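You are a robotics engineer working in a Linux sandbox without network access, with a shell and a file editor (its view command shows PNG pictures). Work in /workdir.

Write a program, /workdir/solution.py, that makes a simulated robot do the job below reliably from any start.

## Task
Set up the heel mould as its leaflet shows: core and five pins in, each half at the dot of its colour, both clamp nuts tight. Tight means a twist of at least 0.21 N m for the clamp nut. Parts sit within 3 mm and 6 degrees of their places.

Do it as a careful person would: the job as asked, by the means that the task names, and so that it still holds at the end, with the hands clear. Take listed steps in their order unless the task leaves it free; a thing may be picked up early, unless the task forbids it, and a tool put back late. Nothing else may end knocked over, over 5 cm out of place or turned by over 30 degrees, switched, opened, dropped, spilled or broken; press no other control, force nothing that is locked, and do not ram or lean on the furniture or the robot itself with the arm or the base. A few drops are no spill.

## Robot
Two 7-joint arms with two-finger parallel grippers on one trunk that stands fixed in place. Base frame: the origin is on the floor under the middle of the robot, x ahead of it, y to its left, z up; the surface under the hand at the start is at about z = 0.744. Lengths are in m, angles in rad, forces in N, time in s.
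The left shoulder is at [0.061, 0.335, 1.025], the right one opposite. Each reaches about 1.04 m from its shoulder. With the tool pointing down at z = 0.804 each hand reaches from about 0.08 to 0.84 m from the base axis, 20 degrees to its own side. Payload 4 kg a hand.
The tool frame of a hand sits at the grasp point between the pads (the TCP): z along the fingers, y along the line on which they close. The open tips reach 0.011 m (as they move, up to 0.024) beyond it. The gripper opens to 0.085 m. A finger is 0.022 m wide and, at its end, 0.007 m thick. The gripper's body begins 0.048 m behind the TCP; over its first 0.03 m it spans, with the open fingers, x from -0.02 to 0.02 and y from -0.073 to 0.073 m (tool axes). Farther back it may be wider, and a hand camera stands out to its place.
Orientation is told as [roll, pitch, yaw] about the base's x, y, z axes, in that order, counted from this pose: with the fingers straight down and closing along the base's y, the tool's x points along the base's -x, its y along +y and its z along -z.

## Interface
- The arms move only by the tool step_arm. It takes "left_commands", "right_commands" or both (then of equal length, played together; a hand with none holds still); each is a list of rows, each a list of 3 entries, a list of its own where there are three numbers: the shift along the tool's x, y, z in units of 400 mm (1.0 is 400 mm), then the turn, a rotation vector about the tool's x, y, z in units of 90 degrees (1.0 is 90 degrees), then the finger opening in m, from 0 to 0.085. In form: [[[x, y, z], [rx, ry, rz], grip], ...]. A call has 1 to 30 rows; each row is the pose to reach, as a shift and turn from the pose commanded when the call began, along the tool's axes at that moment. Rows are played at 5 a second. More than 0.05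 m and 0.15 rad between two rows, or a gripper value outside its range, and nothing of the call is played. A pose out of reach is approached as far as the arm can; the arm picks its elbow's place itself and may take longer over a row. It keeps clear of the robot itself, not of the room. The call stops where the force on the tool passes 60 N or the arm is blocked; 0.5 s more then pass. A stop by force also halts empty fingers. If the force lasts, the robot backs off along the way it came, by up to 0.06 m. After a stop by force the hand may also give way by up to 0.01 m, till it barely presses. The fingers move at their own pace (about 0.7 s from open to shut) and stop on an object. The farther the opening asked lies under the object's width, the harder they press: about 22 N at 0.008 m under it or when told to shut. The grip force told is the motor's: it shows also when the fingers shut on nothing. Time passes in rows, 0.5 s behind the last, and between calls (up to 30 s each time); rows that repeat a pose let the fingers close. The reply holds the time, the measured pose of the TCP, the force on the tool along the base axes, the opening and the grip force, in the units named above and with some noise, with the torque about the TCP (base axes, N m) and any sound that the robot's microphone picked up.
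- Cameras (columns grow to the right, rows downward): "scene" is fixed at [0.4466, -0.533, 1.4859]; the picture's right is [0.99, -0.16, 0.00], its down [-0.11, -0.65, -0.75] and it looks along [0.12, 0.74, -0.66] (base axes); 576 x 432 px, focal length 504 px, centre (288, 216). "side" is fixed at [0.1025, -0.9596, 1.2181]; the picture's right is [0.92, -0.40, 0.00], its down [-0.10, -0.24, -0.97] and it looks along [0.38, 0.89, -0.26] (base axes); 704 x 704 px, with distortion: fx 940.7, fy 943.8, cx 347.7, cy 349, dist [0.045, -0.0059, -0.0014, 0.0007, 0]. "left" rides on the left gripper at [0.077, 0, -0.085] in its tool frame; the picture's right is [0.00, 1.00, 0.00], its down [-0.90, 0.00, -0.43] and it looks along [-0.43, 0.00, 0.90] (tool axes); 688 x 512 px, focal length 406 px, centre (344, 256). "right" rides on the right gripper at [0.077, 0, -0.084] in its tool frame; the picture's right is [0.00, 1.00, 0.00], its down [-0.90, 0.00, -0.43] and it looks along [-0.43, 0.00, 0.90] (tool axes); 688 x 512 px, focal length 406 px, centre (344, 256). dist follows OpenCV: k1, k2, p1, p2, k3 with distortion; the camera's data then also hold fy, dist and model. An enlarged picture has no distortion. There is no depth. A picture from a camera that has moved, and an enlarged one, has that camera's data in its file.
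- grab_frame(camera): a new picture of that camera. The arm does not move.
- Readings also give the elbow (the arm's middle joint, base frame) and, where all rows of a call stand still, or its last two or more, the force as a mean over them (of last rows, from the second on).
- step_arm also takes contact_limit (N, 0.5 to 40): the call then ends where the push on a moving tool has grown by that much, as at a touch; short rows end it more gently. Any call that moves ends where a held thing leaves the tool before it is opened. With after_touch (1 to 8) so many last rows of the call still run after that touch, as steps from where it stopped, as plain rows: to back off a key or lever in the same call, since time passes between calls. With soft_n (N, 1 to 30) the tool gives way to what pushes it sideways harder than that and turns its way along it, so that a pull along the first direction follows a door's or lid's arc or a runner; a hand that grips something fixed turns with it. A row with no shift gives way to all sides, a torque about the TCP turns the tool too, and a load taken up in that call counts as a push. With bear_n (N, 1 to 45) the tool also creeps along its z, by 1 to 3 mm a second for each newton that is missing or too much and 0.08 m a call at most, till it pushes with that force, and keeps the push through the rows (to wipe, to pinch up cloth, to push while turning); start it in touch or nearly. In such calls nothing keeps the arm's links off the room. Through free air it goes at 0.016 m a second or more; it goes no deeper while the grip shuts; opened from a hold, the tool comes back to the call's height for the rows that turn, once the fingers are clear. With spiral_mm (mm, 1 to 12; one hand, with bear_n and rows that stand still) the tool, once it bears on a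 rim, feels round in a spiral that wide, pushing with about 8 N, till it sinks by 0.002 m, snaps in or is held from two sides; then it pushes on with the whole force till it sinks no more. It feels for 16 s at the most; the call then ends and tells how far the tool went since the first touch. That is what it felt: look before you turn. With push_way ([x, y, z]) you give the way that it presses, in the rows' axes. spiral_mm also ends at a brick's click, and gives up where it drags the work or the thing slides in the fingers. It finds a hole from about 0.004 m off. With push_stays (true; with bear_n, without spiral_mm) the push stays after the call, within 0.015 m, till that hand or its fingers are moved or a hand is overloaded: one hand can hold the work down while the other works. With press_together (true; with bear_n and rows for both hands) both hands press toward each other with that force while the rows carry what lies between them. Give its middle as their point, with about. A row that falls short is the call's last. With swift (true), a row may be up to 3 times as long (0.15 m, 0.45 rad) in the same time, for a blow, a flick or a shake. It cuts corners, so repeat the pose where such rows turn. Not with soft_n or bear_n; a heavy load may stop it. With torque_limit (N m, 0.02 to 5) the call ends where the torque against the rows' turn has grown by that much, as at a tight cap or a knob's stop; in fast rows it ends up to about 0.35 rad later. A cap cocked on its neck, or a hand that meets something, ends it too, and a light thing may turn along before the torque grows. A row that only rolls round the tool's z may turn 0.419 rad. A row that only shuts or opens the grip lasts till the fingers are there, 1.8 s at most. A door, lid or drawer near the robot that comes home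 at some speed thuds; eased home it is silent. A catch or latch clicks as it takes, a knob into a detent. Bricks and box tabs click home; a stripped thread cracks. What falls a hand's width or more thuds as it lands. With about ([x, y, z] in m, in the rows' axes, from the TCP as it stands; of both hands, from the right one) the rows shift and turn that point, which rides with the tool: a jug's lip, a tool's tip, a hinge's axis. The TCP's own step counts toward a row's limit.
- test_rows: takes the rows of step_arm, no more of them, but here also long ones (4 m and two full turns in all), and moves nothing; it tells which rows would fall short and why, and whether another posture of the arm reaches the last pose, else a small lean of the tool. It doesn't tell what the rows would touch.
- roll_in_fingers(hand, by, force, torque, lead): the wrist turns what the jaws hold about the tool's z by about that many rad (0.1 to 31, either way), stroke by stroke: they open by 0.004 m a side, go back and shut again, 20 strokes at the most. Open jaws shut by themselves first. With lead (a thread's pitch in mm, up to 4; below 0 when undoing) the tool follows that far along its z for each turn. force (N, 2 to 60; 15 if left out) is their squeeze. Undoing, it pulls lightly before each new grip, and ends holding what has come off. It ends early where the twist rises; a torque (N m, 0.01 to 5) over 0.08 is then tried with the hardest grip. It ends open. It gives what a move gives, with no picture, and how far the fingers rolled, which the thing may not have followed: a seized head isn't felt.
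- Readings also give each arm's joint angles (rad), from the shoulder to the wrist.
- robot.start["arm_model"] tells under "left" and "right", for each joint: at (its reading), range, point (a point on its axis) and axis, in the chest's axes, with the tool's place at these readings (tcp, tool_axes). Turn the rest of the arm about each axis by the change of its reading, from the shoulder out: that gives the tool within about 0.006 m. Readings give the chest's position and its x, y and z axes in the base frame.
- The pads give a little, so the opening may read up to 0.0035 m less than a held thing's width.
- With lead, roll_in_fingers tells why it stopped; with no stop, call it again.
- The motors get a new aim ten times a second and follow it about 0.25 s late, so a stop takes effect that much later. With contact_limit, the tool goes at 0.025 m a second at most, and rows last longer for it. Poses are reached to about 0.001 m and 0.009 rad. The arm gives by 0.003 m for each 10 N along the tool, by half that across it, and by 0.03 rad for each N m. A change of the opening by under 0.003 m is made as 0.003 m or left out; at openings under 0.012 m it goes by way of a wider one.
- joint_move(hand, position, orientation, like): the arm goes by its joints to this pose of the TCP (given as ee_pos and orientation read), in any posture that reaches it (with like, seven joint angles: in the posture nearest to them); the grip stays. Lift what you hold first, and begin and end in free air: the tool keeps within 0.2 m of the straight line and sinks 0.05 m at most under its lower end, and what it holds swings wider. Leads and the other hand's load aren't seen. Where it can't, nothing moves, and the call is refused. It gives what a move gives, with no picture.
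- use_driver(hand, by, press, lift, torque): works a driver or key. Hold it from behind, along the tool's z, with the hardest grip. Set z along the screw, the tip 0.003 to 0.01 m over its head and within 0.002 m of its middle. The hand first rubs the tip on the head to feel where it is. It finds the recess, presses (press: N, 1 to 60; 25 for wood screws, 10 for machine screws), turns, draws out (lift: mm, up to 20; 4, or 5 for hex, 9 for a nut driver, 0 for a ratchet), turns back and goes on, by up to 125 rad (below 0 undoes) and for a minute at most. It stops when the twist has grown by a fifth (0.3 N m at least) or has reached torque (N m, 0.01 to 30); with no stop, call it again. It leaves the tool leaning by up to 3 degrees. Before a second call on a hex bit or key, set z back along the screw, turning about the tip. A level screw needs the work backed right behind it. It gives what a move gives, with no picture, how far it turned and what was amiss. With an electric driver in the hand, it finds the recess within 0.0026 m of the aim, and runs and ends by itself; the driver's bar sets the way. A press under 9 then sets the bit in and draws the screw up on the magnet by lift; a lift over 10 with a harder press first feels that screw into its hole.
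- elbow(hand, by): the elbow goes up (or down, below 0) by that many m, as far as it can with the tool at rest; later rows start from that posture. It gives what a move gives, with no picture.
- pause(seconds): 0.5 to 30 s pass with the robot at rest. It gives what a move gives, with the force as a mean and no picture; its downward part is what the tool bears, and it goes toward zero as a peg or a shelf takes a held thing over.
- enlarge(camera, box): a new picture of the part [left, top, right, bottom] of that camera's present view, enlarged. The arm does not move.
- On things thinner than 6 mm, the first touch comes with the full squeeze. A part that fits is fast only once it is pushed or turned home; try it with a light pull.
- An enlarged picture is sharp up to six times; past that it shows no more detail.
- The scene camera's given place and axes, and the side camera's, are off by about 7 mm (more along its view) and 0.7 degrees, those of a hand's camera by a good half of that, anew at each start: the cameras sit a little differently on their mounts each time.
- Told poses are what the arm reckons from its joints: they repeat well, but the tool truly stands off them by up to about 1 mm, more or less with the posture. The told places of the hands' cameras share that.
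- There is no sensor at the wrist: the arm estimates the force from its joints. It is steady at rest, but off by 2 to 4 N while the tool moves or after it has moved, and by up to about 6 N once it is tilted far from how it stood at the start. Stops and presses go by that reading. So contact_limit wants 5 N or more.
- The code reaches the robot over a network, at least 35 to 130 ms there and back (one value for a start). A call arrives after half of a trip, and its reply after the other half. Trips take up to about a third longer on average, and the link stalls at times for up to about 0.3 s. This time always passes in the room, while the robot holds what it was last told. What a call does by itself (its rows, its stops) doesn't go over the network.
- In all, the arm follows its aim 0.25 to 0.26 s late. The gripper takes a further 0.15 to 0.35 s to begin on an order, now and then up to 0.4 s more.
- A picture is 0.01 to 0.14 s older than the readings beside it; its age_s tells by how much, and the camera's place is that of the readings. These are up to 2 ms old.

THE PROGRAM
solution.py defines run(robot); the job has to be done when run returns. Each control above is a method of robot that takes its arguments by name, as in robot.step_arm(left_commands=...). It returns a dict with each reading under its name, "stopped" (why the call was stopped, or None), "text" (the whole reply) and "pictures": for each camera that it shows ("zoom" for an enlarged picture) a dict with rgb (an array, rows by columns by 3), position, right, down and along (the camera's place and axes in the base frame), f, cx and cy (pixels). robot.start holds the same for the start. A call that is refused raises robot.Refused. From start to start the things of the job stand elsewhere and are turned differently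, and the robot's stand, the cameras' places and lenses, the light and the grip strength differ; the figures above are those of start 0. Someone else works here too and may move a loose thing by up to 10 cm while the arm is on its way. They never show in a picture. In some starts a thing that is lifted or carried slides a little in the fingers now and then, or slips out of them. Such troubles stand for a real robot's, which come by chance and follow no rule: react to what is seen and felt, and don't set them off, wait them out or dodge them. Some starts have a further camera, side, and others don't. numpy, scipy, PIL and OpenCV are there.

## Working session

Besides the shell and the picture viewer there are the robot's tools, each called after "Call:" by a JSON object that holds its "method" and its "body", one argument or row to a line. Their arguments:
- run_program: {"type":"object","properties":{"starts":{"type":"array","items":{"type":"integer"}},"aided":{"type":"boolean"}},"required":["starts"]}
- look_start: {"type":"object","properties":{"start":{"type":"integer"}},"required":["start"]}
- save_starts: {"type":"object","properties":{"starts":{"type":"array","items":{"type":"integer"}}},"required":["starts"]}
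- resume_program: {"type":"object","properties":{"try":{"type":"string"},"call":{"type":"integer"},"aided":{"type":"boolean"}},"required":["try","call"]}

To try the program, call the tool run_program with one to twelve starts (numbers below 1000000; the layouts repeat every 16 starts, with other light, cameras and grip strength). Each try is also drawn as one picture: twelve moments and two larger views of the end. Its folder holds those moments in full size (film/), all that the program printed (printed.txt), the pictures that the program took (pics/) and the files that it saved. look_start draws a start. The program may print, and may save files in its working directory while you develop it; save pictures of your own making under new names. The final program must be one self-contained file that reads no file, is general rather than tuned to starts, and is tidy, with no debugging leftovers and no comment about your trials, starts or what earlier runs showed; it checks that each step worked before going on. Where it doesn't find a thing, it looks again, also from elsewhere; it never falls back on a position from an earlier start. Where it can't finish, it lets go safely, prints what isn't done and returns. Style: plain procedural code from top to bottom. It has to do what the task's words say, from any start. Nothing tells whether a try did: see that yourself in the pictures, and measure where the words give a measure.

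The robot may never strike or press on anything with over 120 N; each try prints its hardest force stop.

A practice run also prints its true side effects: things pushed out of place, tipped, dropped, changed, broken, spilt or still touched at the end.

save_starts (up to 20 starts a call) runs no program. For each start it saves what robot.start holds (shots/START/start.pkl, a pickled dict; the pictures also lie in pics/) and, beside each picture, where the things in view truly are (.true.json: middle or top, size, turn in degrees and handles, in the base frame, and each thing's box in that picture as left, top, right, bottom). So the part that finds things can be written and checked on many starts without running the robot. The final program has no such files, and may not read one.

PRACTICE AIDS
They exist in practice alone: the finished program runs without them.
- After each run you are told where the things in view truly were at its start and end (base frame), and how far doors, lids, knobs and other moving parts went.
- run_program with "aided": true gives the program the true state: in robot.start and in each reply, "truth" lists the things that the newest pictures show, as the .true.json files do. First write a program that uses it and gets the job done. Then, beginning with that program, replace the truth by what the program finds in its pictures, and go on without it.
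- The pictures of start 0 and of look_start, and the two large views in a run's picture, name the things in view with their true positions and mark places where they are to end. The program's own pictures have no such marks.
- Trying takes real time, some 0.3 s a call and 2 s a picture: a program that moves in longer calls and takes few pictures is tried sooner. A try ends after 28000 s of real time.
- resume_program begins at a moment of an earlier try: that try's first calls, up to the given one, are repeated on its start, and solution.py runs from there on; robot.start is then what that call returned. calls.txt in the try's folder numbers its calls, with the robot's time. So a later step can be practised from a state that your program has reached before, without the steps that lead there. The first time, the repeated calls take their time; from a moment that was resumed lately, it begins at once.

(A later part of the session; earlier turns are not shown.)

View /workdir/tmp/a.png

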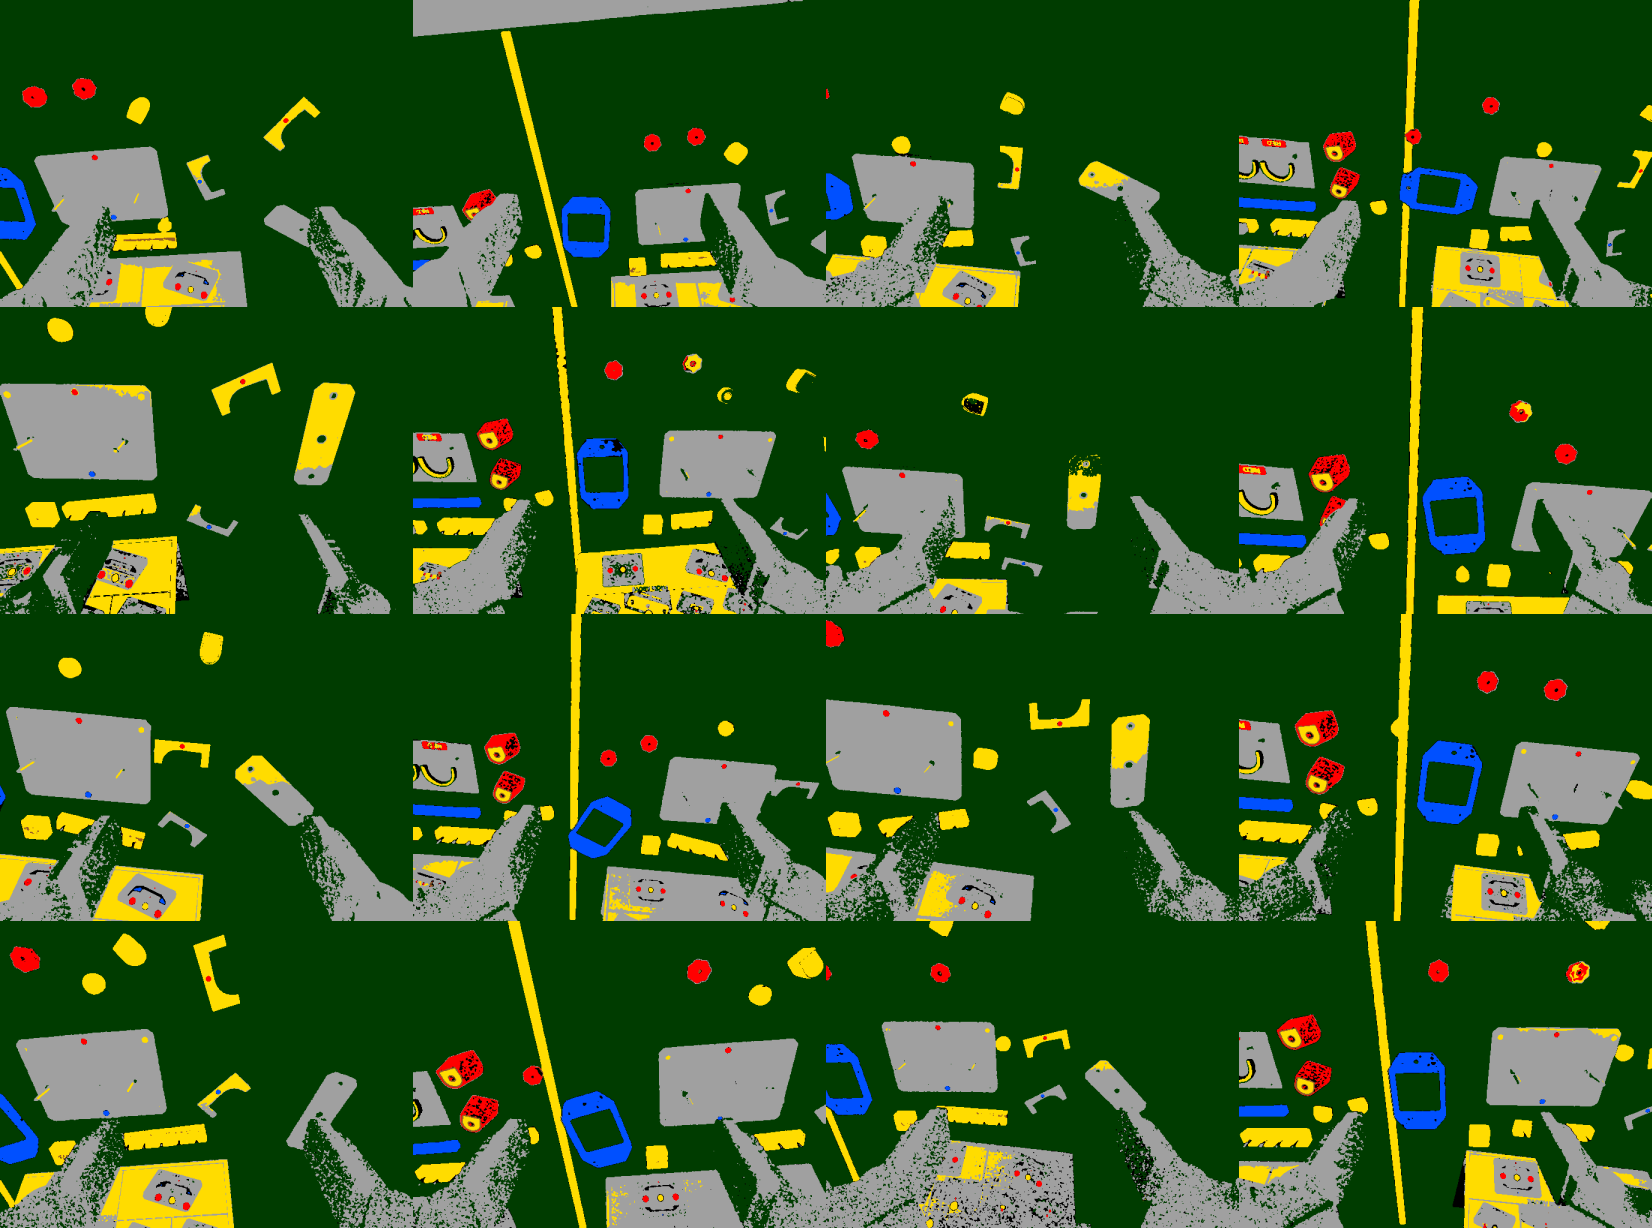

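```bash
cd /workdir && ls -la . src tmp runs && cat src/a_shapes.py
```

```text
.:
total 44
drwxr-xr-x  8 agent agent 4096 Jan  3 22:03 .
drwxr-xr-x 22 root  root  4096 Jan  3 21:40 ..
drwxr-xr-x  2 agent agent 4096 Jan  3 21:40 pics
drwxr-xr-x  6 agent agent 4096 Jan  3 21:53 runs
drwxr-xr-x 34 agent agent 4096 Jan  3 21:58 shots
-rw-r--r--  1 agent agent 8122 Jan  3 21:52 solution.py
drwxr-xr-x  2 agent agent 4096 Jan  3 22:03 src
drwxr-xr-x  3 agent agent 4096 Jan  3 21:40 start0
drwxr-xr-x  2 agent agent 4096 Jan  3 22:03 tmp

runs:
total 24
drwxr-xr-x 6 agent agent 4096 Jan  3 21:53 .
drwxr-xr-x 8 agent agent 4096 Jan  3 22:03 ..
drwxr-xr-x 4 agent agent 4096 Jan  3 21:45 002_start0
drwxr-xr-x 4 agent agent 4096 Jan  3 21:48 003_start0
drwxr-xr-x 4 agent agent 4096 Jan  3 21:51 004_start0
drwxr-xr-x 4 agent agent 4096 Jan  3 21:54 005_start0

src:
total 36
drwxr-xr-x 2 agent agent  4096 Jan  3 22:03 .
drwxr-xr-x 8 agent agent  4096 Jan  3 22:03 ..
-rw-r--r-- 1 agent agent 11485 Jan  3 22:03 a_shapes.py
-rw-r--r-- 1 agent agent 14578 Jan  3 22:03 b_vision.py

tmp:
total 25240
drwxr-xr-x 2 agent agent    4096 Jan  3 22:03 .
drwxr-xr-x 8 agent agent    4096 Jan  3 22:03 ..
-rw-r--r-- 1 agent agent  525289 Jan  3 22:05 a.png
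-rw-r--r-- 1 agent agent 3480782 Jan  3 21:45 b.png
-rw-r--r-- 1 agent agent     320 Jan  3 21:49 cal0.npy
-rw-r--r-- 1 agent agent     208 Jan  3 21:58 cal0l.npy
-rw-r--r-- 1 agent agent     176 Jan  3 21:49 cal0r.npy
-rw-r--r-- 1 agent agent     352 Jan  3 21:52 cal1r.npy
-rw-r--r-- 1 agent agent    4170 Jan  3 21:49 geo.py
-rw-r--r-- 1 agent agent    4979 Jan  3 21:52 lib0.py
-rw-r--r-- 1 agent agent    1185 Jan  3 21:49 m1.py
-rw-r--r-- 1 agent agent    1376 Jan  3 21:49 m2.py
-rw-r--r-- 1 agent agent    2654 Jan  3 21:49 m3.py
-rw-r--r-- 1 agent agent    1471 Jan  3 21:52 m4.py
-rw-r--r-- 1 agent agent    1922 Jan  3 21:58 m5.py
-rw-r--r-- 1 agent agent     667 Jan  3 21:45 mont.py
-rw-r--r-- 1 agent agent 2504217 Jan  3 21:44 ov_left0.png
-rw-r--r-- 1 agent agent 2513854 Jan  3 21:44 ov_left1.png
-rw-r--r-- 1 agent agent 2505710 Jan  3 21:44 ov_right0.png
-rw-r--r-- 1 agent agent 2708023 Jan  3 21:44 ov_right1.png
-rw-r--r-- 1 agent agent 2961640 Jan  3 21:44 ov_scene0.png
-rw-r--r-- 1 agent agent 3111494 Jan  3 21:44 ov_scene1.png
-rw-r--r-- 1 agent agent 2677512 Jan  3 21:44 ov_side0.png
-rw-r--r-- 1 agent agent 2762866 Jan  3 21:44 ov_side1.png
-rw-r--r-- 1 agent agent     866 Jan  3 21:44 overview.py
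-rw-r--r-- 1 agent agent    2362 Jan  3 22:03 t1.py
"""Set up the heel mould: core, five pins, chase frame, two halves, top plate, bush, two nuts.

Things are found by fitting their edges to pictures from the hand cameras. Poses are 4 x 4
matrices in the robot's base frame, in metres; drawings of the parts are in millimetres.
"""
from types import SimpleNamespace as Record

import cv2
import numpy as np
from scipy.optimize import least_squares
from scipy.spatial import ConvexHull, cKDTree
from scipy.spatial.transform import Rotation

MM = 0.001
DEG = np.pi / 180
HANDS = ("left", "right")
UP = np.array([0.0, 0.0, 1.0])


# ---------------------------------------------------------------- poses

def pose_of(shift=(0, 0, 0), turn=(0, 0, 0)):
    pose = np.eye(4)
    pose[:3, :3] = cv2.Rodrigues(np.array(turn, float))[0]
    pose[:3, 3] = shift
    return pose


def yawed(angle):
    return pose_of(turn=(0, 0, angle))


def shifted(pose, shift):
    return pose_of(shift) @ pose


def raised(pose, height):
    return shifted(pose, height * UP)


def inverse(pose):
    return np.linalg.inv(pose)


def apply(pose, points):
    return points @ pose[:3, :3].T + pose[:3, 3]


def turn_between(a, b):
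    """Rotation vector, in the axes of pose a, that turns a into b."""
    return Rotation.from_matrix(a[:3, :3].T @ b[:3, :3]).as_rotvec()


def length(vectors):
    return np.linalg.norm(vectors, axis=-1)


def unit(vectors):
    return vectors / (length(vectors)[..., None] + 1e-12)


DOWN = pose_of(turn=(0, np.pi, 0))


# ---------------------------------------------------------------- drawings of the parts
# The mould's frame: origin on top of the base plate, x towards the pocket's round end,
# y towards the blue dot. Every other part has its origin on its underside.

PLATE_HEIGHT = 22.2 * MM
PIN_HOLES = [(-20.3, 17.6), (-20.3, -17.6), (22.0, 0.0), (11.5, 16.3), (11.5, -16.3)]
STUDS = [(65.0, 0.0), (-65.0, 0.0)]
RACK_HOLES = [(32.0 * i, 0.0) for i in range(-2, 3)]


def circle(radius, x=0.0, y=0.0, corners=24):
    angles = np.arange(corners) * 2 * np.pi / corners
    return np.c_[x + radius * np.cos(angles), y + radius * np.sin(angles)]


def mirrored(half):
    return np.array(list(half) + [(x, -y) for x, y in half[::-1] if y], float)


def slab(x, y, cut_x=0.0, cut_y=0.0):
    corners = [(x, y - cut_y), (x - cut_x, y), (cut_x - x, y), (-x, y - cut_y)]
    return mirrored(list(dict.fromkeys(corners)))


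def line(outline, z, pitch=4.0):
    """Points along a closed outline, each with its direction."""
    rows = []
    for a, b in zip(outline, np.roll(outline, -1, axis=0)):
        count = max(1, int(length(b - a) / pitch))
        rows += [[*(a + (b - a) * (i + 0.5) / count), z, *unit(b - a), 0] for i in range(count)]
    return np.array(rows)


def rim(radius, z, x=0.0, y=0.0):
    return line(circle(radius * 1.008, x, y), z)[::1 if radius > 8 else 2]


def solid_of(corners):
    planes = np.unique(ConvexHull(corners).equations.round(6), axis=0)
    return Record(corners=corners, planes=planes)


def skin_of(outline, low, high):
    """Points on the faces of a convex prism, each with its outward normal."""
    pitch = min(3.0, np.ptp(outline, axis=0).min() / 3)
    border = line(outline, 0, 3.0)
    outward = np.c_[border[:, 4], -border[:, 3], border[:, 5]]
    outward *= np.sign(((border[:, :2] - outline.mean(0)) * outward[:, :2]).sum(1))[:, None]
    rows = [np.c_[border[:, :3] + z * UP, outward]
            for z in np.linspace(low, high, int((high - low) / 5) + 2)]
    xs, ys = (np.arange(a + pitch / 2, b, pitch) for a, b in zip(outline.min(0), outline.max(0)))
    contour = outline.astype(np.float32)
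    inner = [(x, y) for x in xs for y in ys if cv2.pointPolygonTest(contour, (x, y), True) > 0.5]
    rows += [np.array([(x, y, z, 0, 0, way) for x, y in inner]) for z, way in ((low, -1), (high, 1))]
    return np.vstack(rows)


def shape_of(colour, prisms, lines, anchor, posts=(), dots=(), turns=1, tilts=(0,), holds=()):
    """A part's model.

    prisms: convex (outline, low, high). lines: its edges. posts: upright cylinders or corners
    (x, y, radius, low, high). anchor: (point, colour, radius) of a patch that is easy to spot.
    dots: (point, colour). turns: its symmetry about z, 0 if round. tilts: angles about y at
    which it can rest. holds: (x, y, level of the fingertips, closing direction, width, way up).
    """
    prisms = [(np.array(outline, float), low, high) for outline, low, high in prisms]
    solids = [solid_of(MM * np.array([(x, y, z) for x, y in outline for z in (low, high)]))
              for outline, low, high in prisms]
    corners = np.vstack([solid.corners for solid in solids])
    middle = (corners.min(0) + corners.max(0)) / 2
    skin = np.vstack([skin_of(*prism) for prism in prisms])
    edges = np.vstack(lines)
    return Record(colour=colour, solids=solids, corners=corners, middle=middle,
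                  radius=length(corners - middle).max(), skin=MM * skin[:, :3], normals=skin[:, 3:],
                  edges=np.c_[MM * edges[:, :3], edges[:, 3:]], posts=MM * np.array(posts),
                  anchor=(MM * np.array(anchor[0]), anchor[1], MM * anchor[2]),
                  dots=[(MM * np.array(point), shade) for point, shade in dots],
                  turns=turns, tilts=tilts, holds=holds)


def base_shape():
    outline = slab(105, 75, 8, 8)
    bolts = [(circle(6, x, y, 6), 0, 4) for x in (-92, 92) for y in (-61, 61)]
    studs = [(circle(radius, x, y, 12), low, high) for x, y in STUDS
             for radius, low, high in ((5.6, 0, 24), (4.1, 24, 54))]
    return shape_of(
        "grey", [(outline, -22, 0)] + bolts + studs,
        [line(outline, 0, 8), rim(4, 0, 0, 64), rim(4, 0, 0, -64)]
        + [rim(3.4, 0, x, y) for x, y in PIN_HOLES] + [rim(2.9, 54, x, y) for x, y in STUDS],
        ((0, -64, 0), "red", 4), dots=[((0, -64, 0), "red"), ((0, 64, 0), "blue")])


def core_shape():
    outline = mirrored([(-20.9, 11.8), (-1.05, 12.7), (5.2, 11.75), (9.8, 9.05), (12.75, 4.85), (13.75, 0)])
    face = mirrored([(-19.25, 10.75), (-1.1, 11.45), (4.5, 10.6), (8.6, 8.15), (11.15, 4.4), (12.05, 0)])
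    return shape_of(
        "brass", [(outline, 1.5, 25), (face, 0, 26.5)],
        [line(face, 26.5, 2), line(outline, 25, 2), line(outline, 1.5, 2)],
        ((-3.5, 0, 15), "brass", 15), posts=[(-20.9, y, 0, 2, 25) for y in (-11.8, 11.8)],
        holds=[(-3, 0, 15, 0, 25.4, 1)])


def pin_shape():
    return shape_of(
        "steel", [(circle(2, corners=12), 0, 30)], [rim(1.3, 30), rim(1.3, 0)],
        ((0, 0, 15), "steel", 4), posts=[(0, 0, 2, 1, 29)], turns=0,
        holds=[(0, 0, 21, angle, 4, 1) for angle in range(0, 180, 15)])


def frame_shape():
    outline = slab(82.1, 51.8, 30.1, 21.8)
    end = mirrored([(82.1, 30), (52, 51.8), (43.6, 51.8)])
    bar = np.array([(-43.6, 40.6), (43.6, 40.6), (43.6, 51.8), (-43.6, 51.8)])
    return shape_of(
        "blue", [(piece * side, 0, 13) for piece in (end, bar) for side in (-1, 1)],
        [line(outline, 13, 5), line(outline, 0, 8), line(slab(43.6, 40.6), 0, 6)]
        + [rim(5.9, 13, x, y) for x, y in STUDS],
        ((0, 0, 10), "blue", 75), turns=2,
        holds=[(0, y, 1.8, 0, 11.2, 1) for y in (-46.2, 46.2)])


def half_shape(colour, side):
    arc = [(4.5 + 25.4 * np.sin(a), 25.4 * np.cos(a)) for a in np.linspace(0, np.pi / 2, 7)]
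    cavity = [(-30.2, 23.6)] + arc
    outline = [(-30.2, 0)] + cavity + [(42.8, 0), (42.8, 39.7), (-42.8, 39.7), (-42.8, 0)]
    pieces = [[a, b, (b[0], 39.7), (a[0], 39.7)] for a, b in zip(cavity[:4], cavity[1:5])]
    pieces += [[a, b, (42.8, b[1]), (42.8, a[1])] for a, b in zip(cavity[4:], cavity[5:])]
    pieces += [[cavity[4], (42.8, cavity[4][1]), (42.8, 39.7), (cavity[4][0], 39.7)],
               [(-42.8, 0), (-30.2, 0), (-30.2, 39.7), (-42.8, 39.7)]]
    outline = np.array(outline) * (1, side)
    dot = (0, 32.6 * side, 26)
    return shape_of(
        "grey", [(np.array(piece) * (1, side), 0, 26) for piece in pieces],
        [line(outline, 26, 3), line(outline, 0, 9), rim(4, 26, *dot[:2])],
        (dot, colour, 4), dots=[(dot, colour)], holds=[(-4.4, 32.3 * side, 16, 0, 15, 1)])


def top_shape():
    outline = slab(82.1, 29.1, 10.1, 10.1)
    return shape_of(
        "grey", [(outline, 0, 14)],
        [line(outline, 14), line(outline, 0, 12), rim(7.4, 14)] + [rim(5.75, 14, x, y) for x, y in STUDS],
        ((0, 0, 14), "grey", 40), turns=2, holds=[(0, 0, 2.5, 0, 58.2, 1)])


def bush_shape():
    return shape_of(
        "brass", [(circle(4.8), 0, 1.2), (circle(6), 1.2, 13.5), (circle(13), 13.5, 24.4), (circle(11.8), 24.4, 25.6)],
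        [rim(4.8, 0), rim(6, 13.5), rim(13, 13.5), rim(13, 24.4), rim(11.8, 25.6), rim(5.6, 25.6)],
        ((0, 0, 16), "brass", 13), posts=[(0, 0, 6, 1.2, 13.5), (0, 0, 13, 13.5, 24.4)],
        turns=0, tilts=(0, 61, 90, 180),
        holds=[(0, 0, level, angle, width, way) for angle in range(0, 180, 15)
               for level, width, way in ((15, 26, 1), (11.5, 12, -1))])


def nut_shape():
    angles = np.arange(56) * 2 * np.pi / 56
    outline = circle(1, corners=56) * (14.02 + 1.05 * np.cos(7 * angles))[:, None]
    return shape_of(
        "red", [(circle(9), 0, 4), (circle(14.6), 4, 18)], [line(outline, 18), rim(4.32, 18)],
        ((0, 0, 13), "red", 14), turns=7,
        holds=[(0, 0, 6, angle, 28.9, 1) for angle in range(0, 180, 15)])


def rack_shape():
    return shape_of(
        "wood", [(slab(80, 15), 0, 16)],
        [line(slab(80, 15), 16), line(slab(80, 15), 0, 8)] + [rim(3.25, 16, x, y) for x, y in RACK_HOLES],
        ((0, 0, 12), "wood", 55), turns=2)


def stand_shape():
    return shape_of(
        "wood", [(slab(20, 20), 0, 20)], [line(slab(20, 20), 20), line(slab(20, 20), 0, 8), rim(7, 20)],
        ((0, 0, 12), "wood", 22), turns=4)


SHAPES = {"base plate": base_shape(), "pin rack": rack_shape(), "bush stand": stand_shape(),
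          "core": core_shape(), "pin": pin_shape(), "chase frame": frame_shape(),
          "red half": half_shape("red", -1), "blue half": half_shape("blue", 1),
          "top plate": top_shape(), "sprue bush": bush_shape(), "clamp nut": nut_shape()}


def resting(shape, tilt, yaw):
    """Pose of a part that rests on the plane z = 0 with its middle over the origin."""
    pose = yawed(yaw) @ pose_of(turn=(0, tilt * DEG, 0))
    return shifted(pose, -np.r_[apply(pose, shape.middle)[:2], apply(pose, shape.corners)[:, 2].min()])


def tip_reach(opening):
    """How far the fingertips stand beyond the TCP; they swing on links 57 mm long."""
    return np.sqrt(0.057 ** 2 - (opening / 2 - 0.006) ** 2) - 0.033


def gripper_boxes(opening):
    """(low, high) corners in the tool frame: six boxes of the fingers, then the hand."""
    gap, tip = opening / 2 / MM, tip_reach(opening) / MM
    finger = [((-11, gap, tip - 38), (11, gap + 7, tip)),
              ((-8, gap + 7, tip - 38), (8, gap + 14, tip - 6)),
              ((-17, max(gap - 12, min(gap, 6)), -50), (17, min(gap + 42, 76), tip - 38))]
    other = [((x0, -y1, z0), (x1, -y0, z1)) for (x0, y0, z0), (x1, y1, z1) in finger]
    hand = [((-20, -74, -100), (20, 74, -48)), ((-40, -40, -300), (40, 40, -98)),
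            ((35, -15, -125), (92, 15, -83)), ((35, -15, -125), (100, 15, -98)),
            ((-56, -15, -123), (-30, 15, -83)), ((30, -49, -175), (83, 49, -138))]
    return MM * np.array(finger + other + hand)


def box_corners(boxes):
    picks = np.array([(i, j, k) for i in (0, 1) for j in (0, 1) for k in (0, 1)])
    return boxes[:, picks, (0, 1, 2)]
```

```bash
cd /workdir && cat src/b_vision.py
```

```text
# ---------------------------------------------------------------- pictures

DIRECTIONS = 12


def told_pose(picture):
    axes = np.stack([picture["right"], picture["down"], picture["along"]], axis=1)
    return pose_of(picture["position"], Rotation.from_matrix(axes).as_rotvec())


def chroma_of(image):
    """Red and blue, each as the logarithm of its ratio to green."""
    levels = np.log(image + 6.0)
    return levels[..., ::2] - levels[..., 1:2]


def view_of(picture, arm, opening):
    """A hand camera's picture, with its corrected pose and the fingers that stand in it."""
    told = told_pose(picture)
    boxes = gripper_boxes(opening)[:6] + MM * np.array([[-0.8], [0.8]])
    corners = box_corners(boxes)
    fingers = Record(solids=[solid_of(box) for box in corners], middle=np.zeros(3), radius=0.1)
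    return Record(image=cv2.GaussianBlur(picture["rgb"].astype(np.float32), (0, 0), 0.8),
                  told=told, pose=told @ arm.correction, tool=told @ inverse(arm.mount),
                  f=picture["f"], centre=np.array([picture["cx"], picture["cy"]]) - 0.5,
                  size=np.array(picture["rgb"].shape[1::-1]), fingers=fingers,
                  bench_chroma=arm.bench_chroma, masks={}, responses={})


def project(view, points):
    local = (points - view.pose[:3, 3]) @ view.pose[:3, :3]
    return local[..., :2] / np.maximum(local[..., 2:], 0.01) * view.f + view.centre


def unproject(view, pixel, height):
    ray = view.pose[:3, :3] @ np.r_[(pixel - view.centre) / view.f, 1]
    return view.pose[:3, 3] + ray * (height - view.pose[2, 3]) / min(ray[2], -0.05)


def pixel_size(view, point):
    return max((point - view.pose[:3, 3]) @ view.pose[:3, 2], 0.03) / view.f


def in_picture(view, pixels):
    return ((pixels > 3) & (pixels < view.size - 4)).all(axis=-1)


def sample(image, pixels):
    columns = np.clip(np.rint(pixels[..., 0]), 0, image.shape[1] - 1).astype(int)
    rows = np.clip(np.rint(pixels[..., 1]), 0, image.shape[0] - 1).astype(int)
    return image[rows, columns]


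def mask_of(view, colour):
    """Pixels of a colour, judged against the bench's green, which takes out the colour cast."""
    if not view.masks:
        red, blue = np.moveaxis(chroma_of(view.image) - view.bench_chroma, 2, 0)
        glare = (view.image.min(axis=2) > 175) & (view.image.max(axis=2) > 215) & (red > 0.1)
        bench = (red + blue < 0.22) & (red < 0.17) & (abs(blue) < 0.17) & ~glare
        view.masks.update(
            bench=bench, steel=np.ones_like(bench),
            grey=(red + blue > 0.22) & (red > 0.08) & (red < 0.42) & (blue < 0.36) & (blue > -0.02) | glare,
            red=(red > 0.45) & (blue > -0.08), blue=(blue - red > 0.25) & (blue > 0.22),
            brass=(red > 0.12) & (blue < -0.1) & (red + blue < 0.25) | glare,
            wood=(red > 0.36) & (red < 0.9) & (blue < 0.03) & (red + blue > 0.05))
    return view.masks[colour]


def silhouette(view, bodies):
    """Pixels covered by any of the (shape, pose) bodies."""
    mask = np.zeros(view.image.shape[:2], np.uint8)
    for shape, pose in bodies:
        for solid in shape.solids:
            pixels = np.clip(project(view, apply(pose, solid.corners)), -5000, 5000)
            cv2.fillConvexPoly(mask, cv2.convexHull(np.rint(pixels).astype(np.int32)), 1)
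    return mask > 0


def disc(radius):
    return cv2.getStructuringElement(cv2.MORPH_ELLIPSE, (2 * int(radius) + 1,) * 2)


def grown(mask, radius):
    return cv2.dilate(mask.astype(np.uint8), disc(radius)) > 0


def hidden(eye, points, bodies):
    """Which points have one of the (shape, pose) bodies between them and the eye."""
    result = np.zeros(len(points), bool)
    sight = unit(points - eye)
    for shape, pose in bodies:
        towards = apply(pose, shape.middle) - eye
        near = np.flatnonzero(towards @ towards - (sight @ towards) ** 2 < shape.radius ** 2)
        if not len(near):
            continue
        starts = (points[near] - pose[:3, 3]) @ pose[:3, :3]
        rays = (eye - points[near]) @ pose[:3, :3]
        for solid in shape.solids:
            outside = starts @ solid.planes[:, :3].T + solid.planes[:, 3] + 0.2 * MM
            rates = rays @ solid.planes[:, :3].T + 1e-12
            crossing = -outside / rates
            enters = np.where(rates < 0, crossing, 0).max(axis=1)
            leaves = np.where(rates > 0, crossing, 1).min(axis=1)
            result[near] |= enters < leaves
    return result


def in_sight(view, points, bodies):
    return (in_picture(view, project(view, points))
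            & ~hidden(view.pose[:3, 3], points, [(view.fingers, view.tool), *bodies]))


def visible_edges(view, shape, pose, others):
    """The edge points in sight, their pixels and picture normals, and the share that is in sight."""
    eye = (view.pose[:3, 3] - pose[:3, 3]) @ pose[:3, :3]
    rows = [shape.edges]
    for x, y, radius, low, high in shape.posts:
        span = max(np.hypot(eye[0] - x, eye[1] - y), radius, 1e-6)
        bearing, aside = np.arctan2(eye[1] - y, eye[0] - x), np.arccos(radius / span)
        rows += [[(x + radius * np.cos(angle), y + radius * np.sin(angle), z, 0, 0, 1)
                  for z in np.arange(low + 0.5 * MM, high, 1.5 * MM if radius else 4 * MM)]
                 for angle in (bearing - aside, bearing + aside)]
    edges = np.vstack(rows)
    edges = edges[~hidden(eye, edges[:, :3], [(shape, np.eye(4))])]
    points = apply(pose, edges[:, :3])
    seen = in_sight(view, points, others)
    points, tangents = points[seen], edges[seen, 3:] @ pose[:3, :3].T
    pixels = project(view, points)
    along = unit(project(view, points + 0.1 * MM * tangents) - pixels)
    return points, pixels, along[:, ::-1] * (-1, 1), seen.sum() / max(len(seen), 1)


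def edge_offsets(view, pixels, normals, span):
    """Distance along each normal to the likeliest edge within span pixels, and its strength."""
    steps = np.arange(-np.ceil(2 * span) - 2, np.ceil(2 * span) + 3) / 2
    profile = 0
    for aside in (-1.5, 0, 1.5):
        start = pixels + aside * normals[:, ::-1] * (1, -1)
        spots = (start[:, None] + steps[:, None] * normals[:, None]).astype(np.float32)
        profile = profile + cv2.remap(view.image, spots, None, cv2.INTER_LINEAR,
                                      borderMode=cv2.BORDER_REPLICATE) / 3
    slope = length(profile[:, 2:] - profile[:, :-2])
    before, here, after, steps = slope[:, :-2], slope[:, 1:-1], slope[:, 2:], steps[2:-2]
    merit = ((here >= before) & (here > after)) * np.sqrt(here) * np.exp(-(steps / span) ** 2)
    best = np.arange(len(pixels)), merit.argmax(axis=1)
    bend = np.minimum(before[best] - 2 * here[best] + after[best], -1e-6)
    fine = np.clip(0.25 * (before[best] - after[best]) / bend, -0.5, 0.5)
    return steps[best[1]] + fine, here[best] * (merit[best] > 0)


def fit(views, shape, pose, others, spread, span, axes=None):
    """Refine a pose on the pictures' edges, which are sought span metres around the model's.

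    spread: how far the pose may shift along and turn about the axes (upright ones if not given).
    """
    axes = pose_of(apply(pose, shape.middle)) if axes is None else axes
    spread, start, change = np.array(spread), inverse(axes) @ pose, np.zeros(6)
    for share in (1, 1, 0.7, 0.5, 0.35, 0.25, 0.2):
        rows, errors = [], []
        for view in views:
            points, pixels, normals, _ = visible_edges(view, shape, pose, others)
            if len(points) < 6:
                continue
            size = pixel_size(view, points.mean(0))
            within = max(share * span / size, 0.4 * MM / size, 1.5)
            offsets, strengths = edge_offsets(view, pixels, normals, within)
            depths = (points - view.pose[:3, 3]) @ view.pose[:3, 2]
            pull = np.c_[normals * view.f, -(normals * (pixels - view.centre)).sum(1)] / depths[:, None]
            pull = pull @ view.pose[:3, :3].T @ axes[:3, :3]
            row = np.c_[pull, np.cross(apply(inverse(axes), points), pull)] * spread
            rows.append(row[strengths > 4] / (0.4 * within))
            errors.append(offsets[strengths > 4] / (0.4 * within))
        if not rows:
            break
        rows, errors, step = np.vstack(rows), np.concatenate(errors), np.zeros(6)
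        for _ in range(5):
            weighted = rows.T / (1 + (errors - rows @ step) ** 2) ** 2
            step = np.linalg.solve(weighted @ rows + np.eye(6), weighted @ errors - change)
        change += step
        pose = axes @ pose_of(*(change * spread).reshape(2, 3)) @ start
    return pose


def grain_of(shape):
    """The detail at which a part is first searched."""
    return max(shape.radius / 40, 0.5 * MM)


def edge_response(view, scale):
    """How much each pixel of the shrunken picture looks like an edge, for each direction."""
    if scale not in view.responses:
        small = cv2.resize(view.image, None, fx=scale, fy=scale, interpolation=cv2.INTER_AREA)
        dx, dy = (cv2.Sobel(small, cv2.CV_32F, *order) / 8 for order in ((1, 0), (0, 1)))
        cos, sin = (dx * dx - dy * dy).sum(2), 2 * (dx * dy).sum(2)
        power = np.hypot(cos, sin) + 1e-6
        strength = np.sqrt(power) / (np.sqrt(power) + 8)
        view.responses[scale] = np.stack([
            cv2.GaussianBlur(strength * (0.5 + (cos * np.cos(a) + sin * np.sin(a)) / (2 * power)) ** 6, (0, 0), 0.7)
            for a in np.arange(DIRECTIONS, dtype=np.float32) * 2 * np.pi / DIRECTIONS])
    return view.responses[scale]


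def slide(view, shape, pose, others, span):
    """Shift a pose level, by up to span, to where its edges match best. Gives (match, pose)."""
    _, pixels, normals, share = visible_edges(view, shape, pose, others)
    if len(pixels) < 8:
        return 0.0, pose
    middle = apply(pose, shape.middle)
    size = pixel_size(view, middle)
    scale = min(1.0, 2 ** (round(2 * np.log2(size / grain_of(shape))) / 2))
    response = edge_response(view, scale)
    limit = int(np.ceil(span / size * scale))
    steps = np.arange(-limit, limit + 1)
    columns, rows = np.rint((pixels + 0.5) * scale - 0.5).astype(int).T
    ways = np.rint(np.arctan2(normals[:, 1], normals[:, 0]) / np.pi * DIRECTIONS).astype(int) % DIRECTIONS
    rows = np.clip(rows[:, None] + steps, 0, response.shape[1] - 1)
    columns = np.clip(columns[:, None] + steps, 0, response.shape[2] - 1)
    match = response[ways[:, None, None], rows[:, :, None], columns[:, None, :]].mean(axis=0)
    row, column = np.unravel_index(match.argmax(), match.shape)
    spot = unproject(view, project(view, middle) + steps[[column, row]] / scale, middle[2])
    return match.max() * share ** 0.3, shifted(pose, spot - middle)


def rating(view, shape, pose, others):
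    """How well the picture bears out the part at this pose (0 to 1), and the share in sight."""
    points, pixels, normals, share = visible_edges(view, shape, pose, others)
    if len(points) < 8:
        return 0.0, 0.0
    size = pixel_size(view, points.mean(0))
    slack = 0.6 + 0.25 * MM / size
    offsets, strengths = edge_offsets(view, pixels, normals, 2.5 * slack)
    score = np.mean((abs(offsets) < slack) * np.clip(strengths / 4 - 0.5, 0, 1))
    tops = apply(pose, shape.skin[shape.normals @ pose[2, :3] > 0.4])
    tops = tops[::len(tops) // 150 + 1]
    tops = tops[in_sight(view, tops, [(shape, pose), *others])]
    if len(tops):
        score *= min(1.0, sample(mask_of(view, shape.colour), project(view, tops)).mean() / 0.7)
    for point, colour in shape.dots:
        spot = apply(pose, point[None])
        if in_sight(view, spot, others)[0] and not sample(mask_of(view, colour), project(view, spot))[0]:
            score *= 0.3
    return score, share


def overflow(view, shape, pose, others):
    """Share of the part's surroundings that has its colour, as where it is matched on a larger thing."""
    margin = 1.5 + 1.5 * MM / pixel_size(view, apply(pose, shape.middle))
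    inner = grown(silhouette(view, [(shape, pose)]), margin)
    around = grown(inner, margin) & ~inner & ~silhouette(view, others)
    return mask_of(view, shape.colour)[around].mean() if around.any() else 0.0


def level_spread(shape, height=0.1 * MM):
    return [5 * MM, 5 * MM, height, 1e-4, 1e-4, 2 * MM / shape.radius]


def patches(view, colour, radius, height, others):
    """Points at that height where the picture has a patch of this colour and size, plainest first."""
    mask = mask_of(view, colour) & ~grown(silhouette(view, [(view.fingers, view.tool), *others]), 2)
    pixels = radius / pixel_size(view, unproject(view, view.size / 2, height))
    scale = min(1.0, 5 / pixels)
    small = cv2.resize(mask.astype(np.float32), None, fx=scale, fy=scale, interpolation=cv2.INTER_AREA)
    near, far = (cv2.GaussianBlur(small, (0, 0), width * pixels * scale, borderType=cv2.BORDER_CONSTANT)
                 for width in (0.6, 1.2))
    contrast = near - far
    rows, columns = np.nonzero((contrast == cv2.dilate(contrast, disc(3))) & (contrast > 0.04))
    order = np.argsort(-contrast[rows, columns])[:12]
    return [unproject(view, (np.array([columns[i], rows[i]]) + 0.5) / scale - 0.5, height) for i in order]


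def detect(view, shape, floor, others, doubt=0.3 * MM):
    """Places where the part may rest on a surface at height floor, as (score, pose), best first."""
    anchor, colour, radius = shape.anchor
    found = []
    for spot in patches(view, colour, radius, floor + apply(resting(shape, 0, 0), anchor)[2], others):
        near = [(other, pose) for other, pose in others
                if length(apply(pose, other.middle) - spot) < other.radius + shape.radius + 0.03]
        for tilt in shape.tilts:
            turns = shape.turns or (0 if tilt % 180 == 0 else 1)
            step = np.clip(0.005 / shape.radius, 5 * DEG, 12 * DEG)
            guesses = []
            for yaw in np.arange(0, 2 * np.pi / turns, step) if turns else [0]:
                pose = raised(resting(shape, tilt, yaw), floor)
                pose = shifted(pose, (spot - apply(pose, anchor)) * (1, 1, 0))
                guesses.append(slide(view, shape, pose, near, 0.4 * radius + 3 * grain_of(shape)))
            guesses.sort(key=lambda guess: -guess[0])
            for match, pose in guesses[:3]:
                if match > 0.2:
                    pose = fit([view], shape, pose, near, level_spread(shape, doubt), 3 * grain_of(shape))
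                    score, share = rating(view, shape, pose, near)
                    found.append((score * min(1, share / 0.8) * (1 - overflow(view, shape, pose, near)), pose))
    return sorted(found, key=lambda entry: -entry[0])
```

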